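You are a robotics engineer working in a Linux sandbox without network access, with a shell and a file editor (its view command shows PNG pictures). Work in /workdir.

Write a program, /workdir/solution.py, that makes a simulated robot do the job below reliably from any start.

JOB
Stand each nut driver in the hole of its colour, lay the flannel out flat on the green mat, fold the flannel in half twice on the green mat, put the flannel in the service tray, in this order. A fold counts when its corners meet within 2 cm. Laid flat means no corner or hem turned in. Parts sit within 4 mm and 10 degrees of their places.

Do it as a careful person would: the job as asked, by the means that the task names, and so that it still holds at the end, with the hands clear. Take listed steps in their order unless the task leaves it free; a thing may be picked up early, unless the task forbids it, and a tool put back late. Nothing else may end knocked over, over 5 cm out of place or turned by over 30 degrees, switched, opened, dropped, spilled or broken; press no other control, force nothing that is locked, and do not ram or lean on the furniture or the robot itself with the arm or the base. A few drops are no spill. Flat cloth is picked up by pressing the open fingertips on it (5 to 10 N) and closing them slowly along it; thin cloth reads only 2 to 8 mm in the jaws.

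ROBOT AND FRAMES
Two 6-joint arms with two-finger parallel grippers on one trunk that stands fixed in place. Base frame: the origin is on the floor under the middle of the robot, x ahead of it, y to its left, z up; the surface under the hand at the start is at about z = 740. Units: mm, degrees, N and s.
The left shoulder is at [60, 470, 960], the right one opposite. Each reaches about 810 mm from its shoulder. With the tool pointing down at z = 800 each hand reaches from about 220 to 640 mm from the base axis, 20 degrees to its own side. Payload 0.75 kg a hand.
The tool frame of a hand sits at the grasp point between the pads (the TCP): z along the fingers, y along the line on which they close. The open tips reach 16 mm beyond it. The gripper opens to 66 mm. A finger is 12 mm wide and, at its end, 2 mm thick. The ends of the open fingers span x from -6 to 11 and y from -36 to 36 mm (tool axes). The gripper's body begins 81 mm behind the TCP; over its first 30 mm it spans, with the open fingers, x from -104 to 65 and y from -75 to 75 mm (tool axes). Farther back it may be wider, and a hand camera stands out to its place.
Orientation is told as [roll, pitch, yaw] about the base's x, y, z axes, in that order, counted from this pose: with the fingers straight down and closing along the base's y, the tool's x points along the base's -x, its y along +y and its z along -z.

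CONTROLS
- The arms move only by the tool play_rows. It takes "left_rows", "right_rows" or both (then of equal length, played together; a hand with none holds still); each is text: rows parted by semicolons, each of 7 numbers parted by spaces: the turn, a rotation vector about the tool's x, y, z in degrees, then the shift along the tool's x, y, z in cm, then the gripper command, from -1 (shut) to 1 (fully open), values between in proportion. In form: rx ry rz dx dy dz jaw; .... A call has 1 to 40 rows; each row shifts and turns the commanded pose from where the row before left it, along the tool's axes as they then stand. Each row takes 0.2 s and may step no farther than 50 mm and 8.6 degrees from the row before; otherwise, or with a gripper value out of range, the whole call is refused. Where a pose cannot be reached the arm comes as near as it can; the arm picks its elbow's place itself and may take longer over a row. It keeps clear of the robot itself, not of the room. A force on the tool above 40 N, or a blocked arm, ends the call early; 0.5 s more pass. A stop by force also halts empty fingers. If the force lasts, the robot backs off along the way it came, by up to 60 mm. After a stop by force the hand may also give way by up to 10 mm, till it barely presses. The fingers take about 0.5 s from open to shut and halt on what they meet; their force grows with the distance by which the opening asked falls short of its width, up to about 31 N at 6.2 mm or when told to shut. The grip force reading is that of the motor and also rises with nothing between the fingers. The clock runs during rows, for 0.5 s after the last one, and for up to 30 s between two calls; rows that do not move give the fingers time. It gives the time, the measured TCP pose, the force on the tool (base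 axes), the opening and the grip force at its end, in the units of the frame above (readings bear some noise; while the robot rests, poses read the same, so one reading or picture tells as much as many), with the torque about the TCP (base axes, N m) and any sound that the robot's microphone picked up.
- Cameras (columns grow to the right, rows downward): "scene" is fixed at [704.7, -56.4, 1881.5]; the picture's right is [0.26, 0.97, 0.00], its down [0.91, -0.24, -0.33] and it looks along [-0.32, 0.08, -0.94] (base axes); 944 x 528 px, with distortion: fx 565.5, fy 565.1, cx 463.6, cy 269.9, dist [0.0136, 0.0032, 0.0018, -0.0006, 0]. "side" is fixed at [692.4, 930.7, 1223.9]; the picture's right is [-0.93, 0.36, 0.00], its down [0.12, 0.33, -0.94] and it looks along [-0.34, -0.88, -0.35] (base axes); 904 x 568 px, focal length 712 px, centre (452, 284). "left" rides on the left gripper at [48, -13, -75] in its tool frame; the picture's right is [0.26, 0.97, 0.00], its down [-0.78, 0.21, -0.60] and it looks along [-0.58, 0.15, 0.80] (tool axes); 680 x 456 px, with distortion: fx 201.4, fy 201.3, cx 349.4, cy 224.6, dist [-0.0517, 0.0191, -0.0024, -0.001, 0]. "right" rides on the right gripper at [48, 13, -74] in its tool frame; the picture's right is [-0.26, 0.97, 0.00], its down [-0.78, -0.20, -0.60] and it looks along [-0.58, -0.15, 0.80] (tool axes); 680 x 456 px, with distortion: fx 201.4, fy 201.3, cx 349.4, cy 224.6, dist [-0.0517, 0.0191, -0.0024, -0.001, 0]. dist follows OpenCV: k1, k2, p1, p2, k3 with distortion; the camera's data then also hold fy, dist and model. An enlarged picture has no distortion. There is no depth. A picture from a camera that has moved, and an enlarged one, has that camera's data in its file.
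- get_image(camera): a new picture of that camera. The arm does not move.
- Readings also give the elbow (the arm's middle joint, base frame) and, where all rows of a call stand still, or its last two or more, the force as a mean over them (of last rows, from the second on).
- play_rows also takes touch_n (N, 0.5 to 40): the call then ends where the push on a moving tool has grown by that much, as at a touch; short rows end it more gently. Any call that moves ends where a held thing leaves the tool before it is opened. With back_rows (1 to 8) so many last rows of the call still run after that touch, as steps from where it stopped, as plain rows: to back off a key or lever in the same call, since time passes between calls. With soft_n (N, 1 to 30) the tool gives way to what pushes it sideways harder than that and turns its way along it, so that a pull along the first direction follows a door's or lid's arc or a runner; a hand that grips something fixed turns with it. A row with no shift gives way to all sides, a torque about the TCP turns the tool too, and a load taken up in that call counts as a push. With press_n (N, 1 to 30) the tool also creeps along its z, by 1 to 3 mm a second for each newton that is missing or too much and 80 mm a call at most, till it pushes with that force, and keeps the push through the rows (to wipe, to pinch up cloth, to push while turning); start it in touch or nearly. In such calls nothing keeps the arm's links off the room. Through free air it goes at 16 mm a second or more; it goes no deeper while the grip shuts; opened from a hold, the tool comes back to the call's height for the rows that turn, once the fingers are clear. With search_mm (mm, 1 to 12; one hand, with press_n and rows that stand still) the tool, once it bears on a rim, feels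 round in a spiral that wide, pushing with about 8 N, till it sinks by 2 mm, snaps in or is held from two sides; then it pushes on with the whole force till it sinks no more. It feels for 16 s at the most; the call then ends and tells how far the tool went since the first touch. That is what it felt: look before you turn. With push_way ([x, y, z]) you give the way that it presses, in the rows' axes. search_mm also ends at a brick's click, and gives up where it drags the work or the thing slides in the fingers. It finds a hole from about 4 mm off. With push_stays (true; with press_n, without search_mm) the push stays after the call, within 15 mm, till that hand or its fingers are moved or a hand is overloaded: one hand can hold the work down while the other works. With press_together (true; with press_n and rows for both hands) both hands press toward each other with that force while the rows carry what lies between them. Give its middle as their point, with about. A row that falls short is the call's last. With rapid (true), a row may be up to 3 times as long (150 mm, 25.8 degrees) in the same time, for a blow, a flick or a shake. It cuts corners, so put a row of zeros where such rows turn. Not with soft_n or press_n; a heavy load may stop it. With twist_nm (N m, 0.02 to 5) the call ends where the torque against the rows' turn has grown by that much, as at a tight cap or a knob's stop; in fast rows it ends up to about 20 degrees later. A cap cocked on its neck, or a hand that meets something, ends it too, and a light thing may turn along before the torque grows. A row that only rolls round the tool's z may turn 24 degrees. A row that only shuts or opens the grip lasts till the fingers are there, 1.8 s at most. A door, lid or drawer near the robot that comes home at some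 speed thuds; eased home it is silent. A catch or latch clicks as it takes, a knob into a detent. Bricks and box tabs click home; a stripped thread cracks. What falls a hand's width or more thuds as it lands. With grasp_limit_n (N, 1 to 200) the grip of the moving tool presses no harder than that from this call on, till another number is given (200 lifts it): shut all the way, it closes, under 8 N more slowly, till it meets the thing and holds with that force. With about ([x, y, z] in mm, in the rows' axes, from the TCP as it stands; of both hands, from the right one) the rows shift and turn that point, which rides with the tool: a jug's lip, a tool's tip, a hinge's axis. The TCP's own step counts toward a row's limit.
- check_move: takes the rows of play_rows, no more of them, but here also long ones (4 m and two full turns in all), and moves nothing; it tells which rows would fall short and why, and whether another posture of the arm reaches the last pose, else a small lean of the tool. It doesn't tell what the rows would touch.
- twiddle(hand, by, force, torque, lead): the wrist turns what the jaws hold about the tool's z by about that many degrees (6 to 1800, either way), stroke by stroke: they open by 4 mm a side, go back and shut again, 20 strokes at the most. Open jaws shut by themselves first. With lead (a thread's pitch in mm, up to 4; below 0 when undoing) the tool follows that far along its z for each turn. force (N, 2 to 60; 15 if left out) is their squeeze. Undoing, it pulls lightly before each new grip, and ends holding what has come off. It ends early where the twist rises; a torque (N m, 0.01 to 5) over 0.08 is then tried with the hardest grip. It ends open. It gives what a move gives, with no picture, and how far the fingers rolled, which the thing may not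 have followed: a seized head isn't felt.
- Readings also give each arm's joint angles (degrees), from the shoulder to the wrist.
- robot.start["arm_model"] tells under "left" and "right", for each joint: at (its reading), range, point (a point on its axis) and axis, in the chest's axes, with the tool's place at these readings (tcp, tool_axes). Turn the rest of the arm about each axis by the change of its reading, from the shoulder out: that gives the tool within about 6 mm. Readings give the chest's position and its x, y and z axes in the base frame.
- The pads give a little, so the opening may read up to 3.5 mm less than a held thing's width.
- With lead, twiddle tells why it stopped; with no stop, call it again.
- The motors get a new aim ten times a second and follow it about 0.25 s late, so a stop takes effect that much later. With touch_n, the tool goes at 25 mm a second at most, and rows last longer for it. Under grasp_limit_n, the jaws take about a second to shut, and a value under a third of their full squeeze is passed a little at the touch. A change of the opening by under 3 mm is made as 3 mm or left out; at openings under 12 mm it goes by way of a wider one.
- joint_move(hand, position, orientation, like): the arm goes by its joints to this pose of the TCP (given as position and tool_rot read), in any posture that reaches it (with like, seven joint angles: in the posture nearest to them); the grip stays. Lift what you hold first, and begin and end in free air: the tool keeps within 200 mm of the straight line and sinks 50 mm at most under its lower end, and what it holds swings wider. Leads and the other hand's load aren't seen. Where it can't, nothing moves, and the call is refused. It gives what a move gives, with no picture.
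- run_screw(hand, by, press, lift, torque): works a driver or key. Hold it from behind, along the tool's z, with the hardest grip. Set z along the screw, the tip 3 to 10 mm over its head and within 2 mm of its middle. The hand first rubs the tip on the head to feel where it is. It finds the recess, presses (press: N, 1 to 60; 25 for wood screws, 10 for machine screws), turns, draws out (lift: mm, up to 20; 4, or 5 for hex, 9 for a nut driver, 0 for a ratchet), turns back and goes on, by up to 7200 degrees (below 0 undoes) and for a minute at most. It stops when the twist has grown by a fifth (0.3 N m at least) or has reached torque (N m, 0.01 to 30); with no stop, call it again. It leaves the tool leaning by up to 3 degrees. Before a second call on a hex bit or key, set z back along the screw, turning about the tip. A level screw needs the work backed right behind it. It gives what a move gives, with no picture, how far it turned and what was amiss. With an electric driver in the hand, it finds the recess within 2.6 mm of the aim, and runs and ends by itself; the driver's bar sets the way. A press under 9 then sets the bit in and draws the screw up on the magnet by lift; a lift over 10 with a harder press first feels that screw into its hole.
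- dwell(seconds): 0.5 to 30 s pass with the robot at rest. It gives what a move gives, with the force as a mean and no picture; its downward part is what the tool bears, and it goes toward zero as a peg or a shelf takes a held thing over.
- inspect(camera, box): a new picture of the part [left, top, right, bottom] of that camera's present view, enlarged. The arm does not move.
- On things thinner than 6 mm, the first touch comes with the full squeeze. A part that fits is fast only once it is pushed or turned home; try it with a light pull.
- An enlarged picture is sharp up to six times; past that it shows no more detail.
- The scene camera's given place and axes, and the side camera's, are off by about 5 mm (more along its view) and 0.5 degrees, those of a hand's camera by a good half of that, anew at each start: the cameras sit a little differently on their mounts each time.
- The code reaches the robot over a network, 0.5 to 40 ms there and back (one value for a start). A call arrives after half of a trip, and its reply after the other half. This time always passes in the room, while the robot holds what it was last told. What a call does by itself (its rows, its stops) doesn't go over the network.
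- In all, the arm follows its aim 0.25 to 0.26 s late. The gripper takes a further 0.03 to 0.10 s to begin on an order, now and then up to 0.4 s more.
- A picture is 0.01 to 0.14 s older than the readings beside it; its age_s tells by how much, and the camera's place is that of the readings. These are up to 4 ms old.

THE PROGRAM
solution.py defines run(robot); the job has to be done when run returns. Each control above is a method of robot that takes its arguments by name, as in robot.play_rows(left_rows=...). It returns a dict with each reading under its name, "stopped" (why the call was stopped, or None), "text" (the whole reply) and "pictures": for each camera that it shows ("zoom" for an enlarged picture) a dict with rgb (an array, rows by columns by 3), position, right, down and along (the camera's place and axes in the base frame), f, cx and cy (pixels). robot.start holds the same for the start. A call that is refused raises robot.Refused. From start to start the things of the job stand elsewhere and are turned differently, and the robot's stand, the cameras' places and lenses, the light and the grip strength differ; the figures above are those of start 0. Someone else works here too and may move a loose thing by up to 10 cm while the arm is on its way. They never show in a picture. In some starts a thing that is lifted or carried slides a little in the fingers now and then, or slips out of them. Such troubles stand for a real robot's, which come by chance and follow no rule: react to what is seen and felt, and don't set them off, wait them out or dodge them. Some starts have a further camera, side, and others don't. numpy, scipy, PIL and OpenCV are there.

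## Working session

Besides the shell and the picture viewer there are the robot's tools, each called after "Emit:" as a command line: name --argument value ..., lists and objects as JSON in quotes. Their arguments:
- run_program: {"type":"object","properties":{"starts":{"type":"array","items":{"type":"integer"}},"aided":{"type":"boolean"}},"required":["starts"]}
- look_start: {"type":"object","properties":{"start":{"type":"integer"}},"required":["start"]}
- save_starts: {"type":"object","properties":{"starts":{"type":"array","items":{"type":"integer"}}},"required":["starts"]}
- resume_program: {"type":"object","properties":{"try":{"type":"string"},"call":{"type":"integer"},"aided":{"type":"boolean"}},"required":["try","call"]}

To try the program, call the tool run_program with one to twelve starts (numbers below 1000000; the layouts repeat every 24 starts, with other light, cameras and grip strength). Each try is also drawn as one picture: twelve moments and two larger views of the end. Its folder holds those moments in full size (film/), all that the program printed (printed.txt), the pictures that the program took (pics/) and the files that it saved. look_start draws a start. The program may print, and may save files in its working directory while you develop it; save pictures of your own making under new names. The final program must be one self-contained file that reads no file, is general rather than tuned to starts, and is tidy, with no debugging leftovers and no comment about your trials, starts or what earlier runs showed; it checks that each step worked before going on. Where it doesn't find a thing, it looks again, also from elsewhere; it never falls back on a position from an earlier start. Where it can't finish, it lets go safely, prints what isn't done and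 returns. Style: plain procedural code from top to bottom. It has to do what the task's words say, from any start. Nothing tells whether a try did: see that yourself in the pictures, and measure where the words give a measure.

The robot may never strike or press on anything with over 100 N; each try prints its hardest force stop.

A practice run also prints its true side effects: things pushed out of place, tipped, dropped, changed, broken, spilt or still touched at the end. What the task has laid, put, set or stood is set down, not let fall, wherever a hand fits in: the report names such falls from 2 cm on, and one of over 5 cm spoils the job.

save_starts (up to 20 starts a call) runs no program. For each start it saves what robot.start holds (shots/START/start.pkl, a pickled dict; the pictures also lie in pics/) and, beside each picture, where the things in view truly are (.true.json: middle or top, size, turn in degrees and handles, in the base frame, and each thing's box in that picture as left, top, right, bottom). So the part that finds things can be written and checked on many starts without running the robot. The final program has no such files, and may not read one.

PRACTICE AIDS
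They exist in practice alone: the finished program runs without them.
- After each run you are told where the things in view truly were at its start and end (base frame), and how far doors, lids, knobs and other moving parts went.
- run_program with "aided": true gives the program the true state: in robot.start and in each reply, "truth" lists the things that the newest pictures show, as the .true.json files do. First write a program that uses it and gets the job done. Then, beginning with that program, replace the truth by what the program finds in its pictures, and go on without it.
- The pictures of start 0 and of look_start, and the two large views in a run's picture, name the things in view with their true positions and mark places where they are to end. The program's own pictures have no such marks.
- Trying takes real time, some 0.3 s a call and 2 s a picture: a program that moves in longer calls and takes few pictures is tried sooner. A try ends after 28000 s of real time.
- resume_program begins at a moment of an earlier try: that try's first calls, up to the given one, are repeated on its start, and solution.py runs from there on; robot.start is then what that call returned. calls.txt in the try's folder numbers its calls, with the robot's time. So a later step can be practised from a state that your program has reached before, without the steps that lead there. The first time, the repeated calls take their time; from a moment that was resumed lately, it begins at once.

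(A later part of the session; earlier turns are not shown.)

```bash
cd /workdir; cat src/j_cloth_moves.py; cat src/d_motion.py
```

```text
# ---------------------------------------------------------------- handling the flannel

PINCH_OPENING, SWEEP_OPENING, HANDS_APART = 38.0, 44.0, 235.0


class Mishap(Trouble):
    """The flannel was missed or lost, and has to be looked at afresh."""


def reaching(hand, place, twist, least=0):
    """The posture at a place with the fingers leaning outward no more than is needed, or None."""
    for lean in range(least, 100, 2):
        axes = tool_axes(bearing(hand, place), lean) @ about_z(-twist)
        for q in postures(hand, place, axes, TIP, 1):
            if q[2] > 36 and abs(q[3]) < 90:
                return q
    return None


def reach_at(hand, height):
    """How far from its shoulder a hand can carry the flannel at a height above the mat."""
    for radius in range(min(810, int(700 + height)), 500, -5):
        if reaching(hand, at_height(SHOULDER[hand][:2] + [radius, 0], TABLE_Z + height), 0) is not None:
            break
    return radius - 5.0


def yaw_of(hand):
    """Where the hand would face if its lean away from the shoulder were taken out."""
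    place, axes = aimed_at(hand)
    side = at_height(across(direction(bearing(hand, place))), 0)
    return bearing(hand, place) + np.degrees(np.arctan2(side @ -axes[:, 0], side @ axes[:, 1]))


def holds_cloth(hand):
    return 0.7 < width(hand) < 25


def carry(paths):
    """Follow paths with the flannel. The fingers hardly feel it, so only the next look tells whether it was lost."""
    for _ in range(4):
        stopped = follow(paths)
        if not stopped or all(np.abs(path[-1] - S.reading[hand]).max() < 4 for hand, path in paths.items()):
            return
        if "left the tool" not in stopped:
            break
        done = np.argmin(sum(length(np.array(path) - S.reading[hand]) for hand, path in paths.items()))
        paths = {hand: path[done + 1:] or path[-1:] for hand, path in paths.items()}
        for hand in paths:
            anchor(hand)
    raise Mishap(stopped)


def glide(stations, yaws=None, step=26.0):
    """Carry the flannel through stations, each with a place for every hand, leaning as the reach needs."""
    routes = {hand: np.array([aimed_at(hand)[0]] + [station[hand] for station in stations]) for hand in stations[0]}
    run = np.r_[0, np.cumsum(np.max([length(np.diff(places, axis=0)) for places in routes.values()], 0) + 1e-6)]
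    first = {hand: yaw_of(hand) for hand in routes}
    spin = {hand: wrap(yaws[hand] - first[hand]) if yaws else 0.0 for hand in routes}
    count = int(max(run[-1] / step, *(abs(angle) / 7 for angle in spin.values()))) + 1
    paths = {}
    for hand, places in routes.items():
        q, paths[hand] = S.goal[hand], []
        for share in np.arange(1, count + 1) / count:
            place = np.array([np.interp(share * run[-1], run, places[:, i]) for i in range(3)])
            twist = np.clip(first[hand] + share * spin[hand] - bearing(hand, place), -150, 150)
            ideal, axes = reaching(hand, place, twist), tool_pose(hand, q)[1]
            turn = np.zeros(3) if ideal is None else turn_of(axes.T @ tool_pose(hand, ideal)[1])
            q = solve_near(hand, place, axes @ turned(turn * min(1.0, 14.0 / (length(turn) + 1e-9))), q)
            paths[hand].append(q)
    carry(paths)


def above_mat(place, height):
    return at_height(place, TABLE_Z + height)


def abreast(left, span, height, way=None):
    """A station with the left hand over a place and the right hand a span from it, by default along the mat."""
    way = S.mat[2] - 90 if way is None else way
    return {"left": above_mat(left, height), "right": above_mat(left[:2] + span * direction(way), height)}


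def span_of(where=now_at):
    return length(where("left")[0] - where("right")[0])


def hang_up(left, height, yaws):
    """Raise the flannel that both hands hold, till it hangs between them along the mat."""
    start, gap = aimed_at("left")[0], aimed_at("right")[0] - aimed_at("left")[0]
    span, way = max(length(gap) - 20, HANDS_APART), heading(gap)
    glide([abreast(start[:2] + share ** 2 * (left - start[:2]), span, 60 + np.sqrt(share) * (height - 60),
                   way + share * wrap(S.mat[2] - 90 - way)) for share in (0.1, 0.3, 0.5, 0.75, 1)], yaws)


def stretch():
    """Part the hands till the flannel holds them back; returns the span at which it is just straight."""
    left = aimed_at("left")[0]
    slack = np.clip(span_of(aimed_at) - span_of(), -4, 4)
    while span_of(aimed_at) - span_of() < slack + 8:
        if span_of() > LONG_SIDE + 45:
            raise Mishap("the flannel does not hang between the hands")
        glide([abreast(left, span_of(aimed_at) + 13, left[2] - TABLE_Z)])
    log("SPAN", span_of()); snap()  # DEV
    return span_of()


def tipped(axes, toward, angle):
    """These axes, turned so that the fingertips point more toward a heading."""
    return turned(angle * at_height(direction(toward - 90), 0)) @ axes


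def low_pose(hand, spots, yaw, toward=0.0, tilt=0.0, ground=TABLE_Z, least=0):
    """The least lean with which the fingertips can touch the ground at these spots, or None."""
    outward = 1 if abs(wrap(yaw - bearing(hand, spots[0]))) <= 90 else -1
    for lean in range(least, 50, 4):
        axes = tipped(tool_axes(yaw, outward * lean), toward, tilt)
        options = [[q for q in postures(hand, at_height(spot, ground - 6), axes, TIP, 1)
                    if q[2] > 34 and abs(q[3]) < 100 and headroom(hand, q, ground=TABLE_Z - 20) > 0] for spot in spots]
        if all(options):
            return SimpleNamespace(hand=hand, spot=spots[0], yaw=yaw, lean=lean, axes=axes, posture=options[0][0])
    return None


def facing(hand, place, line_heading):
    """Of the two ways along a line, the one that leads away from the shoulder."""
    return bearing(hand, place) + wrap(line_heading - bearing(hand, place), 180)


def plan_pinch(hand, cloth, target, shun=()):
    """Where and how both fingers can press on the cloth nearest to a target; None if out of reach."""
    grid = target + np.stack(np.mgrid[-60:61:2, -60:61:2], -1).reshape(-1, 2)
    grid = grid[within(S.mat, (-MAT_HALF, MAT_HALF), grid, -3)]
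    feet = np.array([[x, y] for x in (-5, 5) for y in (-PINCH_OPENING / 2 - 1.5, PINCH_OPENING / 2 + 1.5)])
    plans = []
    for turn in np.arange(-90, 90, 7.5) if len(grid) else []:
        yaw = bearing(hand, target) + turn
        cramped = value_at(cloth, cloth.depth, grid[:, None] + from_frame(np.array([0, 0, yaw]), feet)).min(1) < 4
        plan = not cramped.all() and low_pose(hand, [grid[np.argmin(length(grid - target) + 1000 * cramped)]], yaw)
        if plan and arms_apart(hand, plan.posture) > 38:
            plan.cost = length(plan.spot - target) + 0.25 * plan.lean + 0.04 * abs(turn)
            plan.cost += sum(max(0.0, 20 - 0.5 * abs(wrap(yaw - failed, 180))) for failed in shun)
            plans.append(plan)
    return min(plans, key=lambda plan: plan.cost, default=None)


def plan_sweep(hand, edge, inward, tilt, opening=SWEEP_OPENING):
    """How one finger, on the mat before an edge, can sweep all layers up against the other; None if out of reach."""
    spots = [edge + inset * direction(inward) for inset in (opening / 2 - 6, opening - 6)]
    plan = low_pose(hand, spots, facing(hand, edge, inward + 90), inward, tilt)
    if plan:
        plan.end, plan.tilt, plan.opening = spots[1], tilt, opening
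    return plan


def hover(plan, cloth, opening, top):
    """Bring the open fingers over their spot; returns whether the flannel still lies as it was seen."""
    travel(plan.hand, line(plan.hand, plan.posture, above_mat(plan.spot, top + 20))[-1], opening, TABLE_Z + top + 80)
    settle([plan.hand], 2.5)
    return lies_as_before(cloth)


def close_on_cloth(plan, path, openings):
    """Shut the fingers while they press on the mat, and lift them a little."""
    hand = plan.hand
    follow({hand: [S.goal[hand]] * 2 + path + path[-1:]}, np.r_[openings[0], openings, 0],
           press_n=7.0, push_way=list(plan.axes.T @ -UP))
    log("grip", hand, plan.spot, "yaw %.0f lean %.0f" % (plan.yaw, plan.lean), "at", now_at(hand)[0], "w", width(hand), "g", S.last[hand + "_grasp_force"])  # DEV
    move(hand, aimed_at(hand)[0] + 25 * UP, step=8)
    anchor(hand)
    log("HELD", "sweep" if hasattr(plan, "end") else "pinch", holds_cloth(hand), width(hand))  # DEV


def pinch(plan, cloth, top):
    """Pinch up a ridge of the top layer; returns whether that worked."""
    if not hover(plan, cloth, PINCH_OPENING, top):
        return False
    move(plan.hand, above_mat(plan.spot, 2), plan.axes, step=7)
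    close_on_cloth(plan, [S.goal[plan.hand]] * 5, np.linspace(PINCH_OPENING, 0, 6))
    return holds_cloth(plan.hand)


def sweep(plan, cloth):
    """Take an edge, with all its layers, between the fingers; returns whether it lay where it was seen."""
    if not hover(plan, cloth, plan.opening, 25.0):
        return False
    move(plan.hand, above_mat(plan.spot, plan.opening / 2 * np.sin(np.radians(plan.tilt)) + 1), plan.axes, step=7)
    path = line(plan.hand, S.goal[plan.hand], above_mat(plan.end, 1), count=8)
    close_on_cloth(plan, path, np.linspace(plan.opening, 0, 9))
    return True


def draw_off(shifts, step):
    follow({hand: line(hand, S.goal[hand], aimed_at(hand)[0] + shift, step=step) for hand, shift in shifts.items()})


def slide(cloth, spots, shift, turn=0.0):
    """Press both fingertips on the flannel at the first spot in reach, slide it along the mat, and then turn it."""
    spots = np.array(spots)[value_at(cloth, cloth.depth, spots) > 42]
    plans = (low_pose(hand, [spot, spot + shift], bearing(hand, spot + shift) - turn / 2) for spot in spots for hand in HANDS[::-1])
    plan = next(filter(None, plans), None)
    log("slide", shift, turn, plan and (plan.hand, plan.spot, plan.lean))  # DEV
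    if plan and hover(plan, cloth, FULLY_OPEN, 25.0):
        hand, end = plan.hand, above_mat(plan.spot + shift + 6 * unit(shift), 4)
        move(hand, above_mat(plan.spot, 4), step=7)
        path = [S.goal[hand]] * 3 + line(hand, S.goal[hand], end, step=8)
        for angle in np.linspace(0, turn, int(abs(turn) / 6) + 1)[1:]:
            path.append(solve_near(hand, end, about_z(angle) @ plan.axes, path[-1]))
        follow({hand: path}, press_n=3.0, push_way=list(plan.axes.T @ -UP))
        draw_off({hand: 60 * UP}, 12)


def let_go(hands):
    """Open the fingers where they are and draw them up out of the cloth."""
    set_opening(hands, 30.0)
    draw_off({hand: 60 * UP for hand in hands}, 15)


def lay_edge(ends, way, ground=TABLE_Z):
    """Put the held edge down at these places, tipping it over toward a heading, and let it spring flat."""
    poses = {}
    for hand, end in ends.items():
        yaw = yaw_of(hand) + wrap(way + 90 - yaw_of(hand), 180)
        options = (low_pose(hand, [end[:2], end[:2] - [8, 0]], yaw, way + 180, tilt, ground + 12) for tilt in range(20, -41, -5))
        pose = next(filter(None, options), None)
        poses[hand] = (at_height(end, ground + 12), pose.axes if pose else None)
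        log("lay edge", hand, end, pose and pose.lean, pose and pose.axes[:, 2] * 10)  # DEV
    count = max(len(line(hand, S.goal[hand], *poses[hand], step=11)) for hand in ends)
    carry({hand: line(hand, S.goal[hand], *poses[hand], count=count) for hand in ends})
    snap()  # DEV
    follow({hand: line(hand, S.goal[hand], poses[hand][0] + 12 * UP, count=4) for hand in ends}, [16, 32, 48, 64])
    draw_off({hand: 60 * UP for hand in ends}, 15)


def put_down():
    """After a mishap, lower whatever may still hang in the fingers on to the mat and let it go."""
    hands = [hand for hand in HANDS if S.opening[hand] == 0]
    spots = from_frame(S.mat, np.linspace([-40, 0], [-150, 190], 20))
    for _ in range(2):
        try:
            for hand in hands:
                anchor(hand)
            if hands and max(aimed_at(hand)[0][2] for hand in hands) > TABLE_Z + 70:
                spot = spots[np.argmax(distance_from(hands[0], spots) < 730)]
                if len(hands) == 2:
                    spot = from_frame(S.mat, np.maximum(to_frame(S.mat, spot), [-200, HANDS_APART / 2]))
                stations = (abreast(spot, HANDS_APART * (len(hands) - 1), height) for height in (300, 60))
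                glide([{hand: station[hand] for hand in hands} for station in stations])
            break
        except Mishap:
            continue
    let_go(hands or HANDS)
# ---------------------------------------------------------------- moving the arms
# The joints stick: each comes to rest short of its command. So the command leads the wanted
# angle in the direction of travel, by a lag that is learned on the way.

USUAL_LAG = np.array([[-0.25, -1.0, -0.7, -0.5, -0.35, -0.6], [0.25, 0.3, 0.7, 0.5, 0.35, 0.6]])
GRIPPER_CORNERS = np.array([[x, side * y, z] for side in (-1, 1) for x, y, z in (
    (5, 36, 16), (14, 38, -15), (22, 42, -45), (65, 45, -81), (0, 75, -81), (0, 75, -92), (-104, 25, -81), (-55, 0, -70))], float)
TRAVEL_Z = 915.0


def read_pose(reply, hand):
    axes = Rotation.from_euler("xyz", reply[hand + "_tool_rot"], degrees=True).as_matrix() @ FINGERS_DOWN
    return np.array(reply[hand + "_position"], float), axes


def note(reply):
    S.last = reply
    for hand in HANDS:
        rounded = np.delete(reply[hand + "_joint angles"], 2) * JOINT_SIGN[hand]
        S.reading[hand] = solve_near(hand, *read_pose(reply, hand), rounded, TCP, 3.0, AS_READ)


def begin(robot):
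    S.robot = robot
    S.model = {hand: np.zeros(11) for hand in HANDS}
    S.mount = {name: np.zeros(6) for name in HANDS + ("scene",)}
    S.reading, S.holes, S.tray, S.standing, S.lying = {}, {}, None, set(), {}
    note(robot.start)
    S.goal = dict(S.reading)
    S.command = {hand: read_pose(robot.start, hand) for hand in HANDS}
    S.lead = {hand: np.zeros(6) for hand in HANDS}
    S.lag = {hand: USUAL_LAG.copy() for hand in HANDS}
    S.opening = {hand: FULLY_OPEN for hand in HANDS}
    S.adrift = {hand: True for hand in HANDS}
    S.lens = {"scene": robot.start["pictures"]["scene"]}
    for hand in HANDS:
        place, axes = S.command[hand]
        S.lens[hand] = shifted(robot.start["pictures"][hand], axes.T, -axes.T @ place)


def width(hand):
    return S.last[hand + "_width"]


def now_at(hand, point=TIP):
    return tool_pose(hand, S.reading[hand], point)


def aimed_at(hand, point=TIP):
    return tool_pose(hand, S.goal[hand], point)


def go_by_joints(hand, q):
    """Command joint angles outright, which needs no straight path; returns whether that worked."""
    place, axes = tool_pose(hand, q, TCP, AS_READ)
    angles = Rotation.from_matrix(axes @ FINGERS_DOWN).as_euler("xyz", degrees=True)
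    try:
        note(S.robot.joint_move(hand=hand, position=place.tolist(), orientation=angles.tolist(),
                                like=np.insert(q * JOINT_SIGN[hand], 2, 0.0).tolist()))
    except S.robot.Refused as refusal:
        log("joint move refused", refusal)  # DEV
        return False
    S.command[hand], S.adrift[hand] = (place, axes), bool(S.last["stopped"])
    report([hand], 0, {"joints": 1}, S.last["stopped"])  # DEV
    return not S.adrift[hand]


def bulge(hand, q):
    """How far the fingertips stray from the straight line when the joints go to these angles."""
    ends = [tool_pose(hand, angles, TIP)[0] for angles in (S.reading[hand], q, (S.reading[hand] + q) / 2)]
    return length(ends[2] - (ends[0] + ends[1]) / 2)


def rows_for(commands, openings, pace):
    """Rows of text, the pose that each leaves commanded and the command that each belongs to."""
    rows, poses, sources = {hand: [] for hand in commands}, {hand: [S.command[hand]] for hand in commands}, []
    for i in range(len(next(iter(commands.values())))):
        aims = {hand: tool_pose(hand, commands[hand][i], TCP, AS_READ) for hand in commands}
        moves = {hand: (aims[hand][0] - poses[hand][-1][0], turn_of(poses[hand][-1][1].T @ aims[hand][1]))
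                 for hand in commands}
        parts = max(int(max(length(shift) / 49.5, length(turn) / 8.5) / pace) + 1 for shift, turn in moves.values())
        sources += [i] * parts
        for hand, (shift, turn) in moves.items():
            for _ in range(parts):
                place, axes = poses[hand][-1]
                jaw = 2 * openings[hand][i] / FULLY_OPEN - 1
                rows[hand].append(" ".join("%.4f" % v for v in (*turn / parts, *axes.T @ shift / parts / 10, jaw)))
                poses[hand].append((place + shift / parts, axes @ turned(turn / parts)))
    return rows, poses, sources


def play(commands, openings, **options):
    """Play commanded joint angles as rows; returns why the robot stopped early, or None."""
    rows, poses, sources = rows_for(commands, openings, 3 if "rapid" in options else 1)
    for first in range(0, len(sources), 40):
        note(S.robot.play_rows(**{hand + "_rows": "; ".join(rows[hand][first:first + 40]) for hand in rows}, **options))
        stopped, short = S.last["stopped"], re.search(r"row (\d+)[^()]*short", S.last["text"])
        for hand in commands:
            S.command[hand] = poses[hand][min(first + 40, len(sources))]
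            S.opening[hand] = openings[hand][-1]
        report(commands, len(sources), options, stopped or (short and "fell short"))  # DEV
        if short and not stopped:
            i = sources[first + int(short.group(1)) - 1]
            if "this posture" in S.last["text"] and "body" not in S.last["text"] and all(
                    bulge(hand, commands[hand][i]) < 15 and go_by_joints(hand, commands[hand][i]) for hand in commands):
                rest = [{hand: values[hand][i + 1:] for hand in commands} for values in (commands, openings)]
                return play(*rest, **options)
            stopped = "out of reach"
        if stopped or "press_n" in options:
            for hand in commands:
                axes = S.command[hand][1]
                S.goal[hand] = S.reading[hand]
                place, read_axes = tool_pose(hand, S.goal[hand] + S.lead[hand], TCP, AS_READ)
                S.command[hand] = (place, axes if length(turn_of(axes.T @ read_axes)) < 3 else read_axes)
                S.adrift[hand] = True
        if stopped:
            return stopped
    return None


def follow(paths, opening=None, **options):
    """Move through joint angles, one row each, the hands together."""
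    count = max(len(path) for path in paths.values())
    commands, openings = {}, {}
    for hand, path in paths.items():
        commands[hand] = []
        for q in list(path) + [path[-1]] * (count - len(path)):
            if np.abs(q - S.goal[hand]).max() > 1e-6:
                S.lead[hand] = np.clip(S.lead[hand] + 8 * (q - S.goal[hand]), *S.lag[hand])
            S.goal[hand] = q
            commands[hand].append(q + S.lead[hand])
        openings[hand] = np.broadcast_to(S.opening[hand] if opening is None else opening, count)
    return play(commands, openings, **options)


def anchor(hand):
    """In free air, set the command afresh after a stop has left it unknown."""
    q = S.reading[hand]
    if S.adrift[hand] and go_by_joints(hand, q + S.lead[hand]):
        S.goal[hand] = q


def settle(hands, tolerance=2.0, point=TIP):
    """In free air, nudge the joints that are off until the tool has come to where it is wanted."""
    for turn in range(4):
        commands = {}
        for hand in hands:
            if np.abs(S.goal[hand] - S.reading[hand]).max() > 3:
                S.goal[hand] = solve_near(hand, *aimed_at(hand, point), S.reading[hand], point)
            miss, lead, lag = S.goal[hand] - S.reading[hand], S.lead[hand], S.lag[hand]
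            pushing = np.array([lead <= lag[0] + 1e-6, lead >= lag[1] - 1e-6])
            if turn == 0 and not S.adrift[hand]:
                lag[:] = np.sort(np.clip(lag + 0.4 * miss * pushing, USUAL_LAG - 1.2, USUAL_LAG + 1.2), 0)
            place = now_at(hand, point)[0]
            if length(place - aimed_at(hand, point)[0]) > tolerance:
                _, _, spins, points = arm_chain(hand, S.reading[hand])
                matters = np.radians(np.abs(miss)) * length(np.cross(spins, place - points)) > 0.4 * tolerance
                middle, half = lag.mean(0), 0.4 * (lag[1] - lag[0])
                nudged = np.where(miss > 0, np.maximum(lead + 0.8 * miss, middle + half),
                                  np.minimum(lead + 0.8 * miss, middle - half))
                S.lead[hand] = np.where(matters, nudged, lead)
                if matters.any():
                    commands[hand] = [S.goal[hand] + S.lead[hand]]
        if not commands or play(commands, {hand: [S.opening[hand]] for hand in commands}):
            return


def line(hand, start, place, axes=None, point=TIP, step=36.0, count=None):
    """Joint angles along a straight line from those at `start`."""
    from_place, from_axes = tool_pose(hand, start, point)
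    turn = np.zeros(3) if axes is None else turn_of(from_axes.T @ axes)
    count = count or int(max(length(place - from_place) / step, length(turn) / 6.5)) + 1
    path = [start]
    for share in np.arange(1, count + 1) / count:
        aim = from_place + share * (place - from_place)
        path.append(solve_near(hand, aim, from_axes @ turned(share * turn), path[-1], point))
    return path[1:]


def move(hand, place, axes=None, point=TIP, step=36.0, opening=None, **options):
    return follow({hand: line(hand, S.goal[hand], place, axes, point, step)}, opening, **options)


def headroom(hand, q, load=(), ground=830.0):
    """How far the gripper and its load are above the ground and the things that stand on it."""
    points, as_read = (place + np.vstack([GRIPPER_CORNERS, *load]) @ axes.T
                       for place, axes in (tool_pose(hand, q), tool_pose(hand, q, TCP, AS_READ)))
    tops = np.where(np.minimum(points[:, 0], as_read[:, 0]) < 182, 864.0, ground)
    if S.holes:
        tops[within(S.tray, TRAY_OUTSIDE, points, 60 if ground > 785 else 0)] = 778.0 if ground > 730 else 765.0
        tops[within(S.tray, ((-25, -165), (25, 165)), points, 15)] = RAIL_Z + 8
        for colour in S.standing:
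            tops[length(points[:, :2] - S.holes[colour]) < 42] = 888.0
    return (points[:, 2] - tops).min()


def arms_apart(hand, q):
    """The width of the widest upright gap between this arm and the other one as it stands."""
    ways, spread = direction(np.arange(0, 360, 10.0)), []
    for arm, angles in ((hand, q), (other_hand(hand), S.reading[other_hand(hand)])):
        place, axes, _, joints = arm_chain(arm, angles)
        spread.append(((place + GRIPPER_CORNERS @ axes.T)[:, :2] @ ways, joints[:, :2] @ ways))
    return np.max(np.minimum(spread[0][0].min(0), spread[0][1].min(0) - 45) - np.maximum(spread[1][0].max(0), spread[1][1].max(0) + 45))


def swing(hand, start, end, load=(), spare=20.0, step=40.0):
    """Joint angles from one posture to another, raised where the gripper would come too low."""
    poses = [tool_pose(hand, start + share * (end - start)) for share in np.linspace(0, 1, 13)]
    count = int(12 * max(max(length(b[0] - a[0]) / step, length(turn_of(a[1].T @ b[1])) / 7.0)
                         for a, b in zip(poses, poses[1:]))) + 1
    count = max(count, int(np.abs(end - start).max() / 9) + 1)
    path = start + np.linspace(0, 1, count + 1)[:, None] * (end - start)
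    for _ in range(3):
        lack = np.array([max(0.0, spare - headroom(hand, q, load)) for q in path])
        lack[[0, -1]] = 0
        if lack.max() < 2:
            break
        rows = np.arange(len(path))
        lift = np.max(lack[:, None] - 15.0 * np.abs(rows[:, None] - rows), 0).clip(0)
        for i in rows[1:-1]:
            place, axes = tool_pose(hand, path[i])
            path[i] = solve_near(hand, place + lift[i] * UP, axes, path[i], TCP, 1.5)
    return list(path[1:])


def rise(hand, start, z):
    """Joint angles that take the fingertips straight up to a height, if they are lower."""
    tip = tool_pose(hand, start, TIP)[0]
    return line(hand, start, at_height(tip, z)) if tip[2] < z - 2 else [start]


def travel(hand, end, opening=None, floor=TRAVEL_Z):
    """Take an empty hand up, across and down to a posture."""
    for attempt in range(3):
        up = rise(hand, S.goal[hand], floor + 60 * attempt)
        down = rise(hand, end, floor + 60 * attempt)[::-1]
        if S.adrift[hand]:
            follow({hand: up})
            anchor(hand)
            up = [S.goal[hand]]
        if attempt == 2 and go_by_joints(hand, down[0]):
            S.goal[hand], up = down[0], down[:1]
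        stopped = follow({hand: up + swing(hand, up[-1], down[0]) + down[1:] + [end]}, opening)
        if not stopped:
            if np.abs(S.reading[hand] - end).max() > 12 and bulge(hand, end) < 25:
                go_by_joints(hand, end + S.lead[hand])
            return
    raise Trouble("the %s arm was stopped on its way: %s" % (hand, stopped))


def nearest_posture(hand, options):
    return min(options, key=lambda q: np.abs(q - S.goal[hand]).sum())


def set_opening(hands, opening, rows=2, **options):
    return follow({hand: [S.goal[hand]] * rows for hand in hands}, opening, **options)


def parking(hand, region):
    """A posture near the shoulder in which the hand hides nothing of a region from above."""
    outline = cv2.convexHull(project(camera_at("scene"), region).astype(np.float32))
    for inward in (0, 25, 50, 75):
        yaw = -inward if hand == "left" else inward
        place = at_height(SHOULDER[hand][:2] + 190 * direction(yaw), 990)
        q = nearest_posture(hand, postures(hand, place, tool_axes(yaw)))
        position, axes = tool_pose(hand, q)
        pixels = project(camera_at("scene"), position + GRIPPER_CORNERS @ axes.T)
        if all(cv2.pointPolygonTest(outline, tuple(pixel), True) < -4 for pixel in pixels):
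            break
    return q


def park(hands, region):
    for hand in hands:
        q = parking(hand, region)
        if np.abs(q - S.goal[hand]).max() > 3:
            travel(hand, q)


def mat_corners(margin=0.0):
    return at_height(from_frame(S.mat, (MAT_HALF + margin) * np.array([[-1, -1], [1, -1], [1, 1], [-1, 1]])), TABLE_Z)


def tray_corners(margin=0.0):
    (x0, y0), (x1, y1) = np.add(TRAY_OUTSIDE, [[-margin], [margin]])
    return at_height(from_frame(S.tray, [[x0, y0], [x1, y0], [x1, y1], [x0, y1]]), TRAY_FLOOR_Z)
```

```bash
cd /workdir; cat src/h_cloth_sight.py; cat src/k_spreading.py; cat src/m_stowing.py
```

```text
# ---------------------------------------------------------------- seeing the flannel

LONG_SIDE, SHORT_SIDE, HEM, CLOTH_CELL = 392.0, 335.0, 17.0, 1.5


def cloth_in(camera, centre, half, z):
    """The flannel in a top view: its mask, its outline and where its red stripes are, or None."""
    view, places, valid = top_view(camera, centre, half, z, CLOTH_CELL)
    warmth = (view[..., 0] - view[..., 2]) / (view.sum(-1) + 20)
    on_mat = within(S.mat, (-MAT_HALF, MAT_HALF), places, -4)
    in_tray = within(S.tray, TRAY_OUTSIDE, places, 12)
    yellow = (view[..., 1] - view[..., 2]) / (view.sum(-1) + 20)
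    sure = valid & (warmth > 0.18) & (yellow > 0.15)
    if sure.sum() < 500:
        return None
    usual, usual_yellow = np.median(warmth[sure]), np.median(yellow[sure])
    stripes = (warmth > 0.9 * usual) & (tint(view)[..., 0] > np.median(tint(view)[sure, 0]) + 0.28)
    mask = np.where(on_mat, warmth > 0.45 * usual, (yellow > 0.68 * usual_yellow) & (warmth > 0.7 * usual)
                    | stripes & ~in_tray) & valid
    mask = cv2.morphologyEx(mask.astype(np.uint8), cv2.MORPH_OPEN, np.ones((3, 3), np.uint8))
    mask = cv2.morphologyEx(mask, cv2.MORPH_CLOSE, cv2.getStructuringElement(cv2.MORPH_ELLIPSE, (7, 7)))
    contour = max(cv2.findContours(mask, cv2.RETR_EXTERNAL, cv2.CHAIN_APPROX_NONE)[0], key=cv2.contourArea, default=None)
    if contour is None or cv2.contourArea(contour) * CLOTH_CELL ** 2 < 6000:
        return None
    mask = cv2.drawContours(np.zeros_like(mask), [contour], 0, 1, -1)
    outline = ndimage.gaussian_filter1d(places[contour[:, 0, 1], contour[:, 0, 0]], 1.0, 0, mode="wrap")
    ground = (mask == 0) & ((view[..., 1] > 1.12 * view[..., 0]) | (warmth > 0.06) & ~on_mat)
    cloth = SimpleNamespace(view=view, ground=ground, centre=centre, origin=places[0, 0], mask=mask.astype(np.float32), outline=evenly(outline, 2.0),
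                            depth=cv2.distanceTransform(mask, cv2.DIST_L2, 5) * CLOTH_CELL - CLOTH_CELL / 2,
                            stripes=(stripes & (mask > 0)).astype(np.float32),
                            share=mask.sum() * CLOTH_CELL ** 2 / (LONG_SIDE * SHORT_SIDE), middle=places[mask > 0].mean(0))
    cloth.corners = sharp_corners(cloth)
    return cloth


def value_at(cloth, layer, places):
    places = np.asarray(places, float)
    cells = ((places[..., :2] - cloth.origin) / CLOTH_CELL)[..., ::-1]
    return sample(layer, cells.reshape(-1, 1, 2)).reshape(places.shape[:-1])


def evenly(outline, step):
    """A closed outline with its points evenly spaced, going anticlockwise."""
    closed = np.vstack([outline, outline[:1]])
    if np.sum(closed[:-1, 0] * closed[1:, 1] - closed[1:, 0] * closed[:-1, 1]) < 0:
        closed = closed[::-1]
    run = np.r_[0, np.cumsum(length(np.diff(closed, axis=0)))]
    return np.stack([np.interp(np.arange(0, run[-1], step), run, closed[:, i]) for i in (0, 1)], -1)


def sharp_corners(cloth):
    """The points of the outline that jut out, each matched with the looks of a true corner."""
    outline = cloth.outline
    ahead, behind = (unit(np.roll(outline, shift, 0) - outline) for shift in (-12, 12))
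    angles = np.degrees(np.arctan2(ahead[:, 0] * behind[:, 1] - ahead[:, 1] * behind[:, 0], np.sum(ahead * behind, 1))) % 360
    peaks = np.flatnonzero((angles == ndimage.minimum_filter1d(angles, 17, mode="wrap")) & (angles < 145))
    return [match_corner(cloth, outline[i], heading(ahead[i]) + angles[i] / 2, angles[i]) for i in peaks]


def match_corner(cloth, place, inward, angle):
    """Fit two square edges, with a stripe beside the short one; `long` is the long one's heading."""
    steps = np.arange(4.0, 35.0, 5.0)
    row = lambda offset: np.stack([np.full(len(steps), offset), steps], -1)
    inside, outside = (np.vstack([row(offset), row(offset)[:, ::-1]]) for offset in (3.0, -3.0))
    places = place + np.stack(np.mgrid[-6:7:1.5, -6:7:1.5], -1).reshape(-1, 1, 2)
    best = SimpleNamespace(place=place, inward=inward, angle=angle, long=inward, likeness=0.0)
    for turn in np.arange(-20, 21, 4):
        for side in (-1, 1):
            axes = np.array([direction(inward + turn + 45 * side), direction(inward + turn - 45 * side)])
            seen = lambda layer, points: value_at(cloth, layer, places + points @ axes).mean(1)
            stripe = np.max([seen(cloth.stripes, row(offset)) for offset in HEM + np.array([-3, 0, 3])], 0)
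            likeness = (seen(cloth.mask, inside) * (1 - seen(cloth.mask, outside))) ** 2 * (0.3 + 0.7 * stripe)
            if likeness.max() > max(best.likeness, 0.2):
                fitted = places[likeness > likeness.max() - 0.02, 0].mean(0)
                best = SimpleNamespace(place=fitted, inward=inward + turn, angle=angle, long=inward + turn + 45 * side,
                                       likeness=likeness.max())
    return best


def near_grips(cloth):
    """For each hand, the outermost spot where the side that faces the robot runs straight across the stripes."""
    slopes = np.gradient(ndimage.gaussian_filter(cloth.stripes, 1.5))
    along = S.mat[2] - 90 + wrap(np.angle(np.sum((slopes[0] + 1j * slopes[1]) ** 2), True) / 2 - S.mat[2] + 90, 180)
    chords = np.roll(cloth.outline, -7, 0) - cloth.outline
    before, after = np.roll(unit(chords), 7, 0), unit(chords)
    local = to_frame(np.array([0, 0, along]), cloth.outline)
    allowed = np.full(len(local), 24.0)
    for corner in cloth.corners:
        if corner.likeness > 0.6 and abs(wrap(corner.long - along, 180)) < 40:
            allowed[length(cloth.outline - corner.place) < 24] = 42.0
    straight = np.minimum(before @ direction(along), after @ direction(along)) > np.cos(np.radians(allowed))
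    if abs(wrap(along - S.mat[2] + 90)) > 40 or straight.sum() < 80:
        return {}
    spots = np.flatnonzero(straight & (np.abs(local[:, 1] - np.median(local[straight, 1])) < 20 + allowed))
    grips = {}
    for hand, sign in zip(HANDS, (-1, 1)):
        i = spots[np.argmax(sign * local[spots, 0])]
        inner = cloth.outline[(i - 18 * sign) % len(local)]
        beyond = np.max(sign * (local[local[:, 1] < local[i, 1] + 70, 0] - local[i, 0]))
        grips[hand] = SimpleNamespace(place=cloth.outline[i], index=i, beyond=beyond,
                                      inward=wrap(heading(sign * (cloth.outline[i] - inner)) + 90))
    return grips


def side_is_straight(cloth, grips):
    """Whether the flannel lies broad, and its outline runs fairly straight from one grip to the other."""
    left, right = grips["left"], grips["right"]
    arc = np.roll(cloth.outline, -left.index, 0)[:(right.index - left.index) % len(cloth.outline) + 1]
    chord = right.place - left.place
    return cloth.share > 0.42 and length(chord) > 255 and np.abs((arc - left.place) @ across(unit(chord))).max() < 28


def sides_of(corners):
    return length(np.roll(corners, -1, 0) - corners)


def outermost(cloth, way):
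    """The corner of the outline that lies farthest along a heading."""
    place = cloth.outline[np.argmax(cloth.outline @ direction(way))]
    seen = min(cloth.corners, key=lambda corner: length(corner.place - place), default=None)
    return seen.place if seen and seen.likeness > 0.6 and length(seen.place - place) < 6 else place


def four_corners(cloth):
    """The corners of an oblong outline, anticlockwise from the one nearest the mat's near left."""
    sides = np.roll(cloth.outline, -10, 0) - cloth.outline
    turn = np.angle(np.sum(np.exp(4j * (np.arctan2(sides[:, 1], sides[:, 0]) - np.radians(S.mat[2])))), True) / 4
    return np.array([outermost(cloth, S.mat[2] + turn + way) for way in (135, 225, 315, 45)])


def lies_flat(cloth):
    """Whether the flannel lies on the mat with a long edge toward the robot, and no corner or hem turned in."""
    corners = four_corners(cloth)
    lack = np.tile([LONG_SIDE, SHORT_SIDE], 2) - sides_of(corners)
    dent = max(cv2.pointPolygonTest(corners.astype(np.float32), tuple(point), True) for point in cloth.outline)
    likeness = [max((each.likeness for each in cloth.corners if length(each.place - corner) < 6), default=0) for corner in corners]
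    log("flat?", lack, "dent %.1f" % dent, np.array(likeness) * 10, "share %.3f" % cloth.share, "off %.0f" % (np.abs(to_frame(S.mat, corners)) - MAT_HALF).max())  # DEV
    return min(likeness) > 0.55 and lack.max() < 20 and dent < 16 and cloth.share > 0.98 and \
        within(S.mat, (-MAT_HALF, MAT_HALF), corners, 8).all()


def cloth_on_table(middle=None):
    """The flannel as seen from above, in a field round the mat or round another middle."""
    middle = S.mat[:2] if middle is None else middle
    return cloth_in(take_close_up("scene", mat_corners(90) + at_height(middle - S.mat[:2], 0)), middle, MAT_HALF + 130, TABLE_Z + 3)


def look_at_cloth(hands=HANDS, middle=None):
    """Move these hands out of the way and look at the flannel from above."""
    park(hands, mat_corners(10) if middle is None else np.vstack([mat_corners(10), tray_corners()]))
    cloth = cloth_on_table(middle)
    describe(cloth)  # DEV
    if cloth is None:
        raise Trouble("the flannel is not to be seen")
    return cloth


def lies_as_before(cloth):
    """Whether no part of the flannel has come on to ground that was bare."""
    now = cloth_on_table(cloth.centre)
    bare = ndimage.binary_erosion(cloth.ground, iterations=5)
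    if now is not None and np.sum(now.mask[bare]) * CLOTH_CELL ** 2 >= 900: log("MOVED", np.sum(now.mask[bare]) * CLOTH_CELL ** 2)  # DEV
    return now is not None and np.sum(now.mask[bare]) * CLOTH_CELL ** 2 < 900




# ---------------------------------------------------------------- spreading the flannel
# Hung from a corner, the flannel has a stretch of its far hem level, next to the far end of a long edge.
# Stretched between these two, it hangs flat, with the other long edge free.

HANGING_Z = 1390.0
HANG = SHORT_SIDE - 24  # from the fingertips down to the free edge, held by a long edge
FLAP = 21.0  # how far a held edge lies beyond the fingertips when it is put down


def take_corner(cloth):
    """With the right hand, pinch the flannel where it looks most like a true corner."""
    failed = []
    for _ in range(5):
        plans = []
        for corner in cloth.corners + [SimpleNamespace(place=cloth.middle, likeness=-0.5)]:
            plan = plan_pinch("right", cloth, corner.place, failed)
            if plan:
                plans.append((corner.likeness + length(corner.place - cloth.middle) / 800 - plan.cost / 100, plan))
        if not plans:
            break
        log("take worth %.2f cost %.0f" % (max(w for w, _ in plans), max(plans, key=lambda rated: rated[0])[1].cost))  # DEV
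        plan = max(plans, key=lambda rated: rated[0])[1]
        if pinch(plan, cloth, 75.0 if cloth.share < 0.35 else 35.0):
            return
        let_go(["right"])
        cloth, failed = look_at_cloth(), failed + [plan.yaw]
    raise Mishap("the right hand could not pinch the flannel")


def hanging_spot():
    """A spot well inside the mat over which both hands can work."""
    local = np.stack(np.mgrid[-110:1:10, -110:201:10], -1).reshape(-1, 2)
    spots = from_frame(S.mat, local)
    return spots[np.argmin(distance_from("right", spots) + 3 * (distance_from("left", spots) - 720).clip(0)
                           + 2 * (330 - spots[:, 0]).clip(0) + (local - [-20, 0]) ** 2 @ [0.01, 0.004])]


def pointing(hand, place, lean, twist):
    """The posture at a place with the fingers leaning away from the shoulder, or None."""
    options = postures(hand, place, tool_axes(bearing(hand, place), lean) @ about_z(-twist), TIP, 1)
    return next((q for q in options if abs(q[3]) < 90 and q[2] > 28), None)


def roll_to(hand, angle):
    """Turn the wrist's last joint, and let the flannel come to rest."""
    q = np.r_[S.goal[hand][:5], angle]
    carry({hand: list(np.linspace(S.goal[hand], q, int(abs(angle - S.goal[hand][5]) / 8) + 2)) + [q] * 4})


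def sight_hem(stands, steepest):
    """Look from both stands of the left hand for the best spot on a level hem; None unless it is seen twice."""
    top, cameras, found = now_at("right")[0], [take_picture("left")], None
    facing = bearing("left", top)
    for _ in range(4):
        stands.reverse()
        follow({"left": line("left", S.goal["left"], *tool_pose("left", stands[0], TIP), step=20) + [stands[0]]})
        cameras.append(take_picture("left"))
        spots = [spot for spot in hem_spots(sorted(cameras[-2:], key=lambda camera: camera["position"][2]), top, facing)
                 if spot.slope < steepest and abs(spot.slant) < 35 and spot.contrast > 0.4 and 285 < spot.depth < 395]
        before, found = found, min(spots, key=lambda spot: spot.depth + spot.slope + 0.2 * abs(spot.slant), default=None)
        if found is None:
            return None
        log("hem", found.place, "depth %.0f slope %.0f slant %.0f contrast %.1f" % (found.depth, found.slope, found.slant, found.contrast))  # DEV
        if before and min(length(spot.place - before.place) for spot in spots) < 5:
            return found
    return None


def grip_hem(spot):
    """From below, get the left hand's fingers round a hanging hem and shut them; returns whether they hold it."""
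    forward = at_height(direction(bearing("left", spot.place)), 0)
    options = (pointing("left", spot.place + 8 * (forward + UP), lean, 90) for lean in range(135, 109, -5))
    q = next((q for q in options if q is not None), None)
    if q is None:
        return False
    place, axes = tool_pose("left", q, TIP)
    before = line("left", q, place - 65 * axes[:, 2])[-1]
    follow({"left": swing("left", S.goal["left"], before)}, 44.0)
    settle(["left"], 2.0)
    move("left", place, axes, step=14)
    set_opening(["left"], 0.0, 3)
    move("left", place - 45 * forward, step=14)
    log("HELD hem", holds_cloth("left"), width("left"), "lean %.0f" % np.degrees(np.arccos(-axes[2, 2]))); snap(); take_picture("left")  # DEV
    return holds_cloth("left")


def catch_hem():
    """Hang the flannel from the right hand and turn it till the left hand can take its level hem."""
    spot = hanging_spot()
    top, facing = at_height(spot, HANGING_Z), bearing("left", spot)
    roll = 160.0 * np.sign(S.goal["right"][5])
    glide([{"right": above_mat(aimed_at("right")[0], 200)}, {"right": top}], {"right": bearing("right", spot) - 0.9 * roll})
    stands = [pointing("left", at_height(spot - 200 * direction(facing), HANGING_Z - depth), 97, 0) for depth in (400, 350)]
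    travel("left", stands[0], FULLY_OPEN, 930)
    settle(["left"], 4.0)
    for turn, share in enumerate(np.r_[1:-1.1:-0.25, -0.6:1.1:0.4]):
        roll_to("right", share * roll)
        hem = sight_hem(stands, 12 if turn < 9 else 22)
        if hem and grip_hem(hem):
            return True
        if hem:
            move("left", aimed_at("left")[0] - at_height(50 * direction(facing), 30), opening=FULLY_OPEN)
            follow({"left": swing("left", S.goal["left"], stands[0])})
    snap()  # DEV
    return False


def trail_out():
    """Draw the flannel that hangs from the right hand along the mat, so that its lowest corner lies bare."""
    park(["left"], mat_corners(10))
    start, end = from_frame(S.mat, [[-20, 130], [-40, -170]])
    start = end + unit(start - end) * min(300, 300 - (distance_from("right", start) - 640))
    glide([{"right": above_mat(start, 500)}, {"right": above_mat(0.8 * start + 0.2 * end, 420)}, {"right": above_mat(end, 130)}])
    let_go(["right"])


def farthest_left(height, side):
    """How far along the mat the left hand can carry the flannel at a height."""
    xs = np.arange(-200.0, 241.0, 4.0)
    reached = distance_from("left", from_frame(S.mat, np.c_[xs, np.full(len(xs), side)])) < reach_at("left", height)
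    return xs[reached].max(initial=xs[0])


def home_corner():
    """Where on the mat the flannel's near left corner is to lie: the nearer the left shoulder, the farther the mat is."""
    far = distance_from("left", S.mat)
    return np.array([max(np.interp(far, [700, 860], [-168, -186]), 250 - S.mat[0]), np.interp(far, [720, 860], [196, 222])])


def lay_away(span, side, height=HANG + 14):
    """Lay the flannel that hangs roughly by a long edge down away from the robot, so that its free edge lies nearest."""
    start = max(230 - S.mat[0], -205)
    while farthest_left(110, side) < start + 225:
        side += 5
    run = min(290.0, farthest_left(110, side) - start)
    station = lambda x, height: abreast(from_frame(S.mat, [start + x, side]), span, height)
    glide([station(10, height + 40), station(0, height)])
    set_opening(HANDS, 0.0, 4)
    glide([station(200, height - 100)], step=36)
    glide([station(run, 110)], step=18)
    let_go(HANDS)


def open_up(cloth):
    """Get a long edge of the flannel to lie on the near side of the mat."""
    take_corner(cloth)
    if not catch_hem():
        return trail_out()
    end = abreast(from_frame(S.mat, [-100, home_corner()[1] - 35]), 290, 390)
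    halfway = {hand: (aimed_at(hand)[0] + end[hand]) / 2 for hand in HANDS}
    halfway["right"] += 60 * unit(halfway["right"] - halfway["left"])
    glide([halfway, end])
    span = stretch() - 6
    lay_away(span, home_corner()[1] - 18 + min(span - 382, 0), HANG - 11)


def plan_hem_grip(hand, grip):
    plans = (plan_sweep(hand, grip.place, grip.inward, tilt) for tilt in (4.5, 1.0))
    return to_frame(S.mat, grip.place)[0] > 9 - MAT_HALF[0] and next(filter(None, plans), None)


def within_reach(cloth):
    """Slide the ends of the near side to where the hands can take them; returns how the flannel then lies."""
    for _ in range(4):
        grips = near_grips(cloth)
        if not grips:
            break
        hand = next((hand for hand in HANDS if not plan_hem_grip(hand, grips[hand])), None)
        if hand is None:
            return cloth
        place = to_frame(S.mat, grips[hand].place)
        goal = [max(280 - S.mat[0], -175), home_corner()[1] - grips[hand].beyond if hand == "left" else place[1]]
        inward = unit(cloth.middle - grips[hand].place)
        slide(cloth, grips[hand].place + np.arange(40, 200, 5)[:, None] * inward, from_frame(S.mat, goal) - grips[hand].place)
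        cloth = look_at_cloth()
    raise Mishap("the near side of the flannel is out of reach")


def take_hem(hand, cloth):
    """Take one end of the near side; returns where it was taken, and the hand's yaw against it."""
    for _ in range(4):
        cloth = cloth or look_at_cloth([hand])
        grip = near_grips(cloth).get(hand)
        plan = grip and plan_hem_grip(hand, grip)
        if not plan:
            break
        if sweep(plan, cloth):
            move(hand, aimed_at(hand)[0] - at_height(15 * direction(grip.inward), 0), step=8)
            return grip, plan.yaw - grip.inward
        cloth = None
    raise Mishap("the %s hand could not take the hem" % hand)


def lift_edge(cloth, x, height):
    """Take the near side by its ends and stretch it in the air along the mat; returns the span, and where the left hand is."""
    grip, left_yaw = take_hem("left", within_reach(cloth))
    right_yaw = take_hem("right", None)[1]
    side = home_corner()[1] - grip.beyond
    hang_up(from_frame(S.mat, [x, side]), height, {"left": S.mat[2] + left_yaw, "right": S.mat[2] + right_yaw})
    return stretch(), side


def fling(reach):
    """Rock the hanging flannel, and lower it just as its free edge swings this far out."""
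    ahead = at_height(direction(S.mat[2]), 0)
    course = [-share * reach * ahead - drop * UP for share, drop in FLING]
    carry({hand: [line(hand, S.goal[hand], aimed_at(hand)[0] + shift)[-1] for shift in course] for hand in HANDS})


FLING = ((0, 0), (0, 0), (0, 0), (0.25, 0), (0.5, 0), (0.25, 0), (0, 0), (0, 30), (0.05, 70))


def lay_out(span, side):
    """Lay the flannel that hangs by a long edge flat toward the robot. Where the left arm is too short, it is swung out."""
    near = home_corner()[0] + FLAP
    station = lambda x, height: abreast(from_frame(S.mat, [x, side]), span, height)
    wanted = near + HANG + 25
    far = min(wanted, farthest_left(HANG + 10, side))
    glide([station(far, HANG + 30)])
    if wanted - far > 45:
        fling(wanted - far)
    else:
        glide([station(far - 5, HANG + 12), station(far - 45, HANG - 20)], step=18)
    snap()  # DEV
    glide([station(near + 55, 58)], step=18)
    snap()  # DEV
    lay_edge(station(near, 0), S.mat[2] + 180)


def spread_flannel():
    """Get the flannel flat on the mat, a long edge toward the robot; returns how it lies."""
    layings = []
    for _ in range(30):
        cloth = look_at_cloth()
        save_state("round%d" % S.count)  # DEV
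        if lies_flat(cloth):
            return cloth
        if S.last["t"] > getattr(S, "limit", 1e9): break  # DEV
        try:
            grips = near_grips(cloth)
            log("GRIPS", [(g.place, int(g.inward), int(g.beyond)) for g in grips.values()], grips and side_is_straight(cloth, grips))  # DEV
            if len(layings) < 6 and grips and side_is_straight(cloth, grips):
                # A hem that is turned under comes out only when it hangs free, so the edges take turns.
                whole = length(grips["left"].place - grips["right"].place) > LONG_SIDE - 55
                layings.append(lay_out if whole and layings[-1:] != [lay_out] else lay_away)
                log("DO", layings[-1].__name__)  # DEV
                layings[-1](*lift_edge(cloth, -90, HANG + 50))
            else:
                layings = []
                log("DO open_up")  # DEV
                open_up(cloth)
        except Mishap as mishap:
            log("MISHAP", mishap)  # DEV
            put_down()
    raise Trouble("the flannel could not be laid flat")
# ---------------------------------------------------------------- putting the flannel in the tray
# Drawn along by its last fold, the flannel has no loose corner in front that could catch.

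def last_fold(packet):
    """The middle of the side that lies opposite the striped hems, and the heading from those hems to it."""
    corners = four_corners(packet)
    middles = (corners + np.roll(corners, -1, 0)) / 2
    striped = []
    for side, middle in enumerate(middles):
        inward = unit(middles[side - 2] - middle)
        band = middle + np.arange(-60, 61, 4)[:, None, None] * across(inward) + np.arange(12, 45, 2)[:, None] * inward
        striped.append(value_at(packet, packet.stripes, band).max(1).mean())
    side = np.argmax(striped)
    log("striped", np.array(striped) * 10)  # DEV
    return middles[side - 2], heading(middles[side - 2] - middles[side])


def turn_round(packet, turn):
    """Slide the folded flannel to a spot near the tray and turn it there under the right hand's fingertips."""
    spots = from_frame(S.mat, [[-66, y] for y in range(105, -100, -5)])
    shift = spots[np.argmax(distance_from("right", spots) < 570)] - packet.middle
    slide(packet, [packet.middle], shift, turn if distance_from("right", packet.middle) < 580 else 0.0)


def draw_into_tray(packet, fold, way):
    """Take the flannel by its fold, and draw it low over the tray's wall on to the floor."""
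    lane = np.mean(TRAY_INSIDE, 0)[0] - 4
    hand = "left" if distance_from("left", fold) < 700 else "right"
    if take_side(hand, packet, fold, way + 180, 14.0, 52.0):
        way, first = S.tray[2] + 90, to_frame(S.tray, fold)[1]
        lead_end(hand, fold + 10 * direction(way), way, 50, 20)
        for y in (min(first + 90, 20), 30):
            lead_end(hand, from_frame(S.tray, [lane, y]), way, 54, 20)
            snap()  # DEV
        leave_end(hand, from_frame(S.tray, [lane, 82]), way, 32)


def stow_flannel():
    for _ in range(8):
        packet = look_at_cloth(middle=from_frame(S.mat, [0, 200]))
        log("PACKET", sides_of(four_corners(packet))); save_state("packet%d" % S.count); snap()  # DEV
        if within(S.tray, TRAY_INSIDE, packet.outline, 3).all():
            return
        fold, way = last_fold(packet)
        turn = wrap(S.tray[2] + 90 - way)
        if abs(turn) > 25:
            turn_round(packet, 1.03 * turn)
        else:
            draw_into_tray(packet, fold, way)
    raise Trouble("the folded flannel could not be brought into the tray")
```

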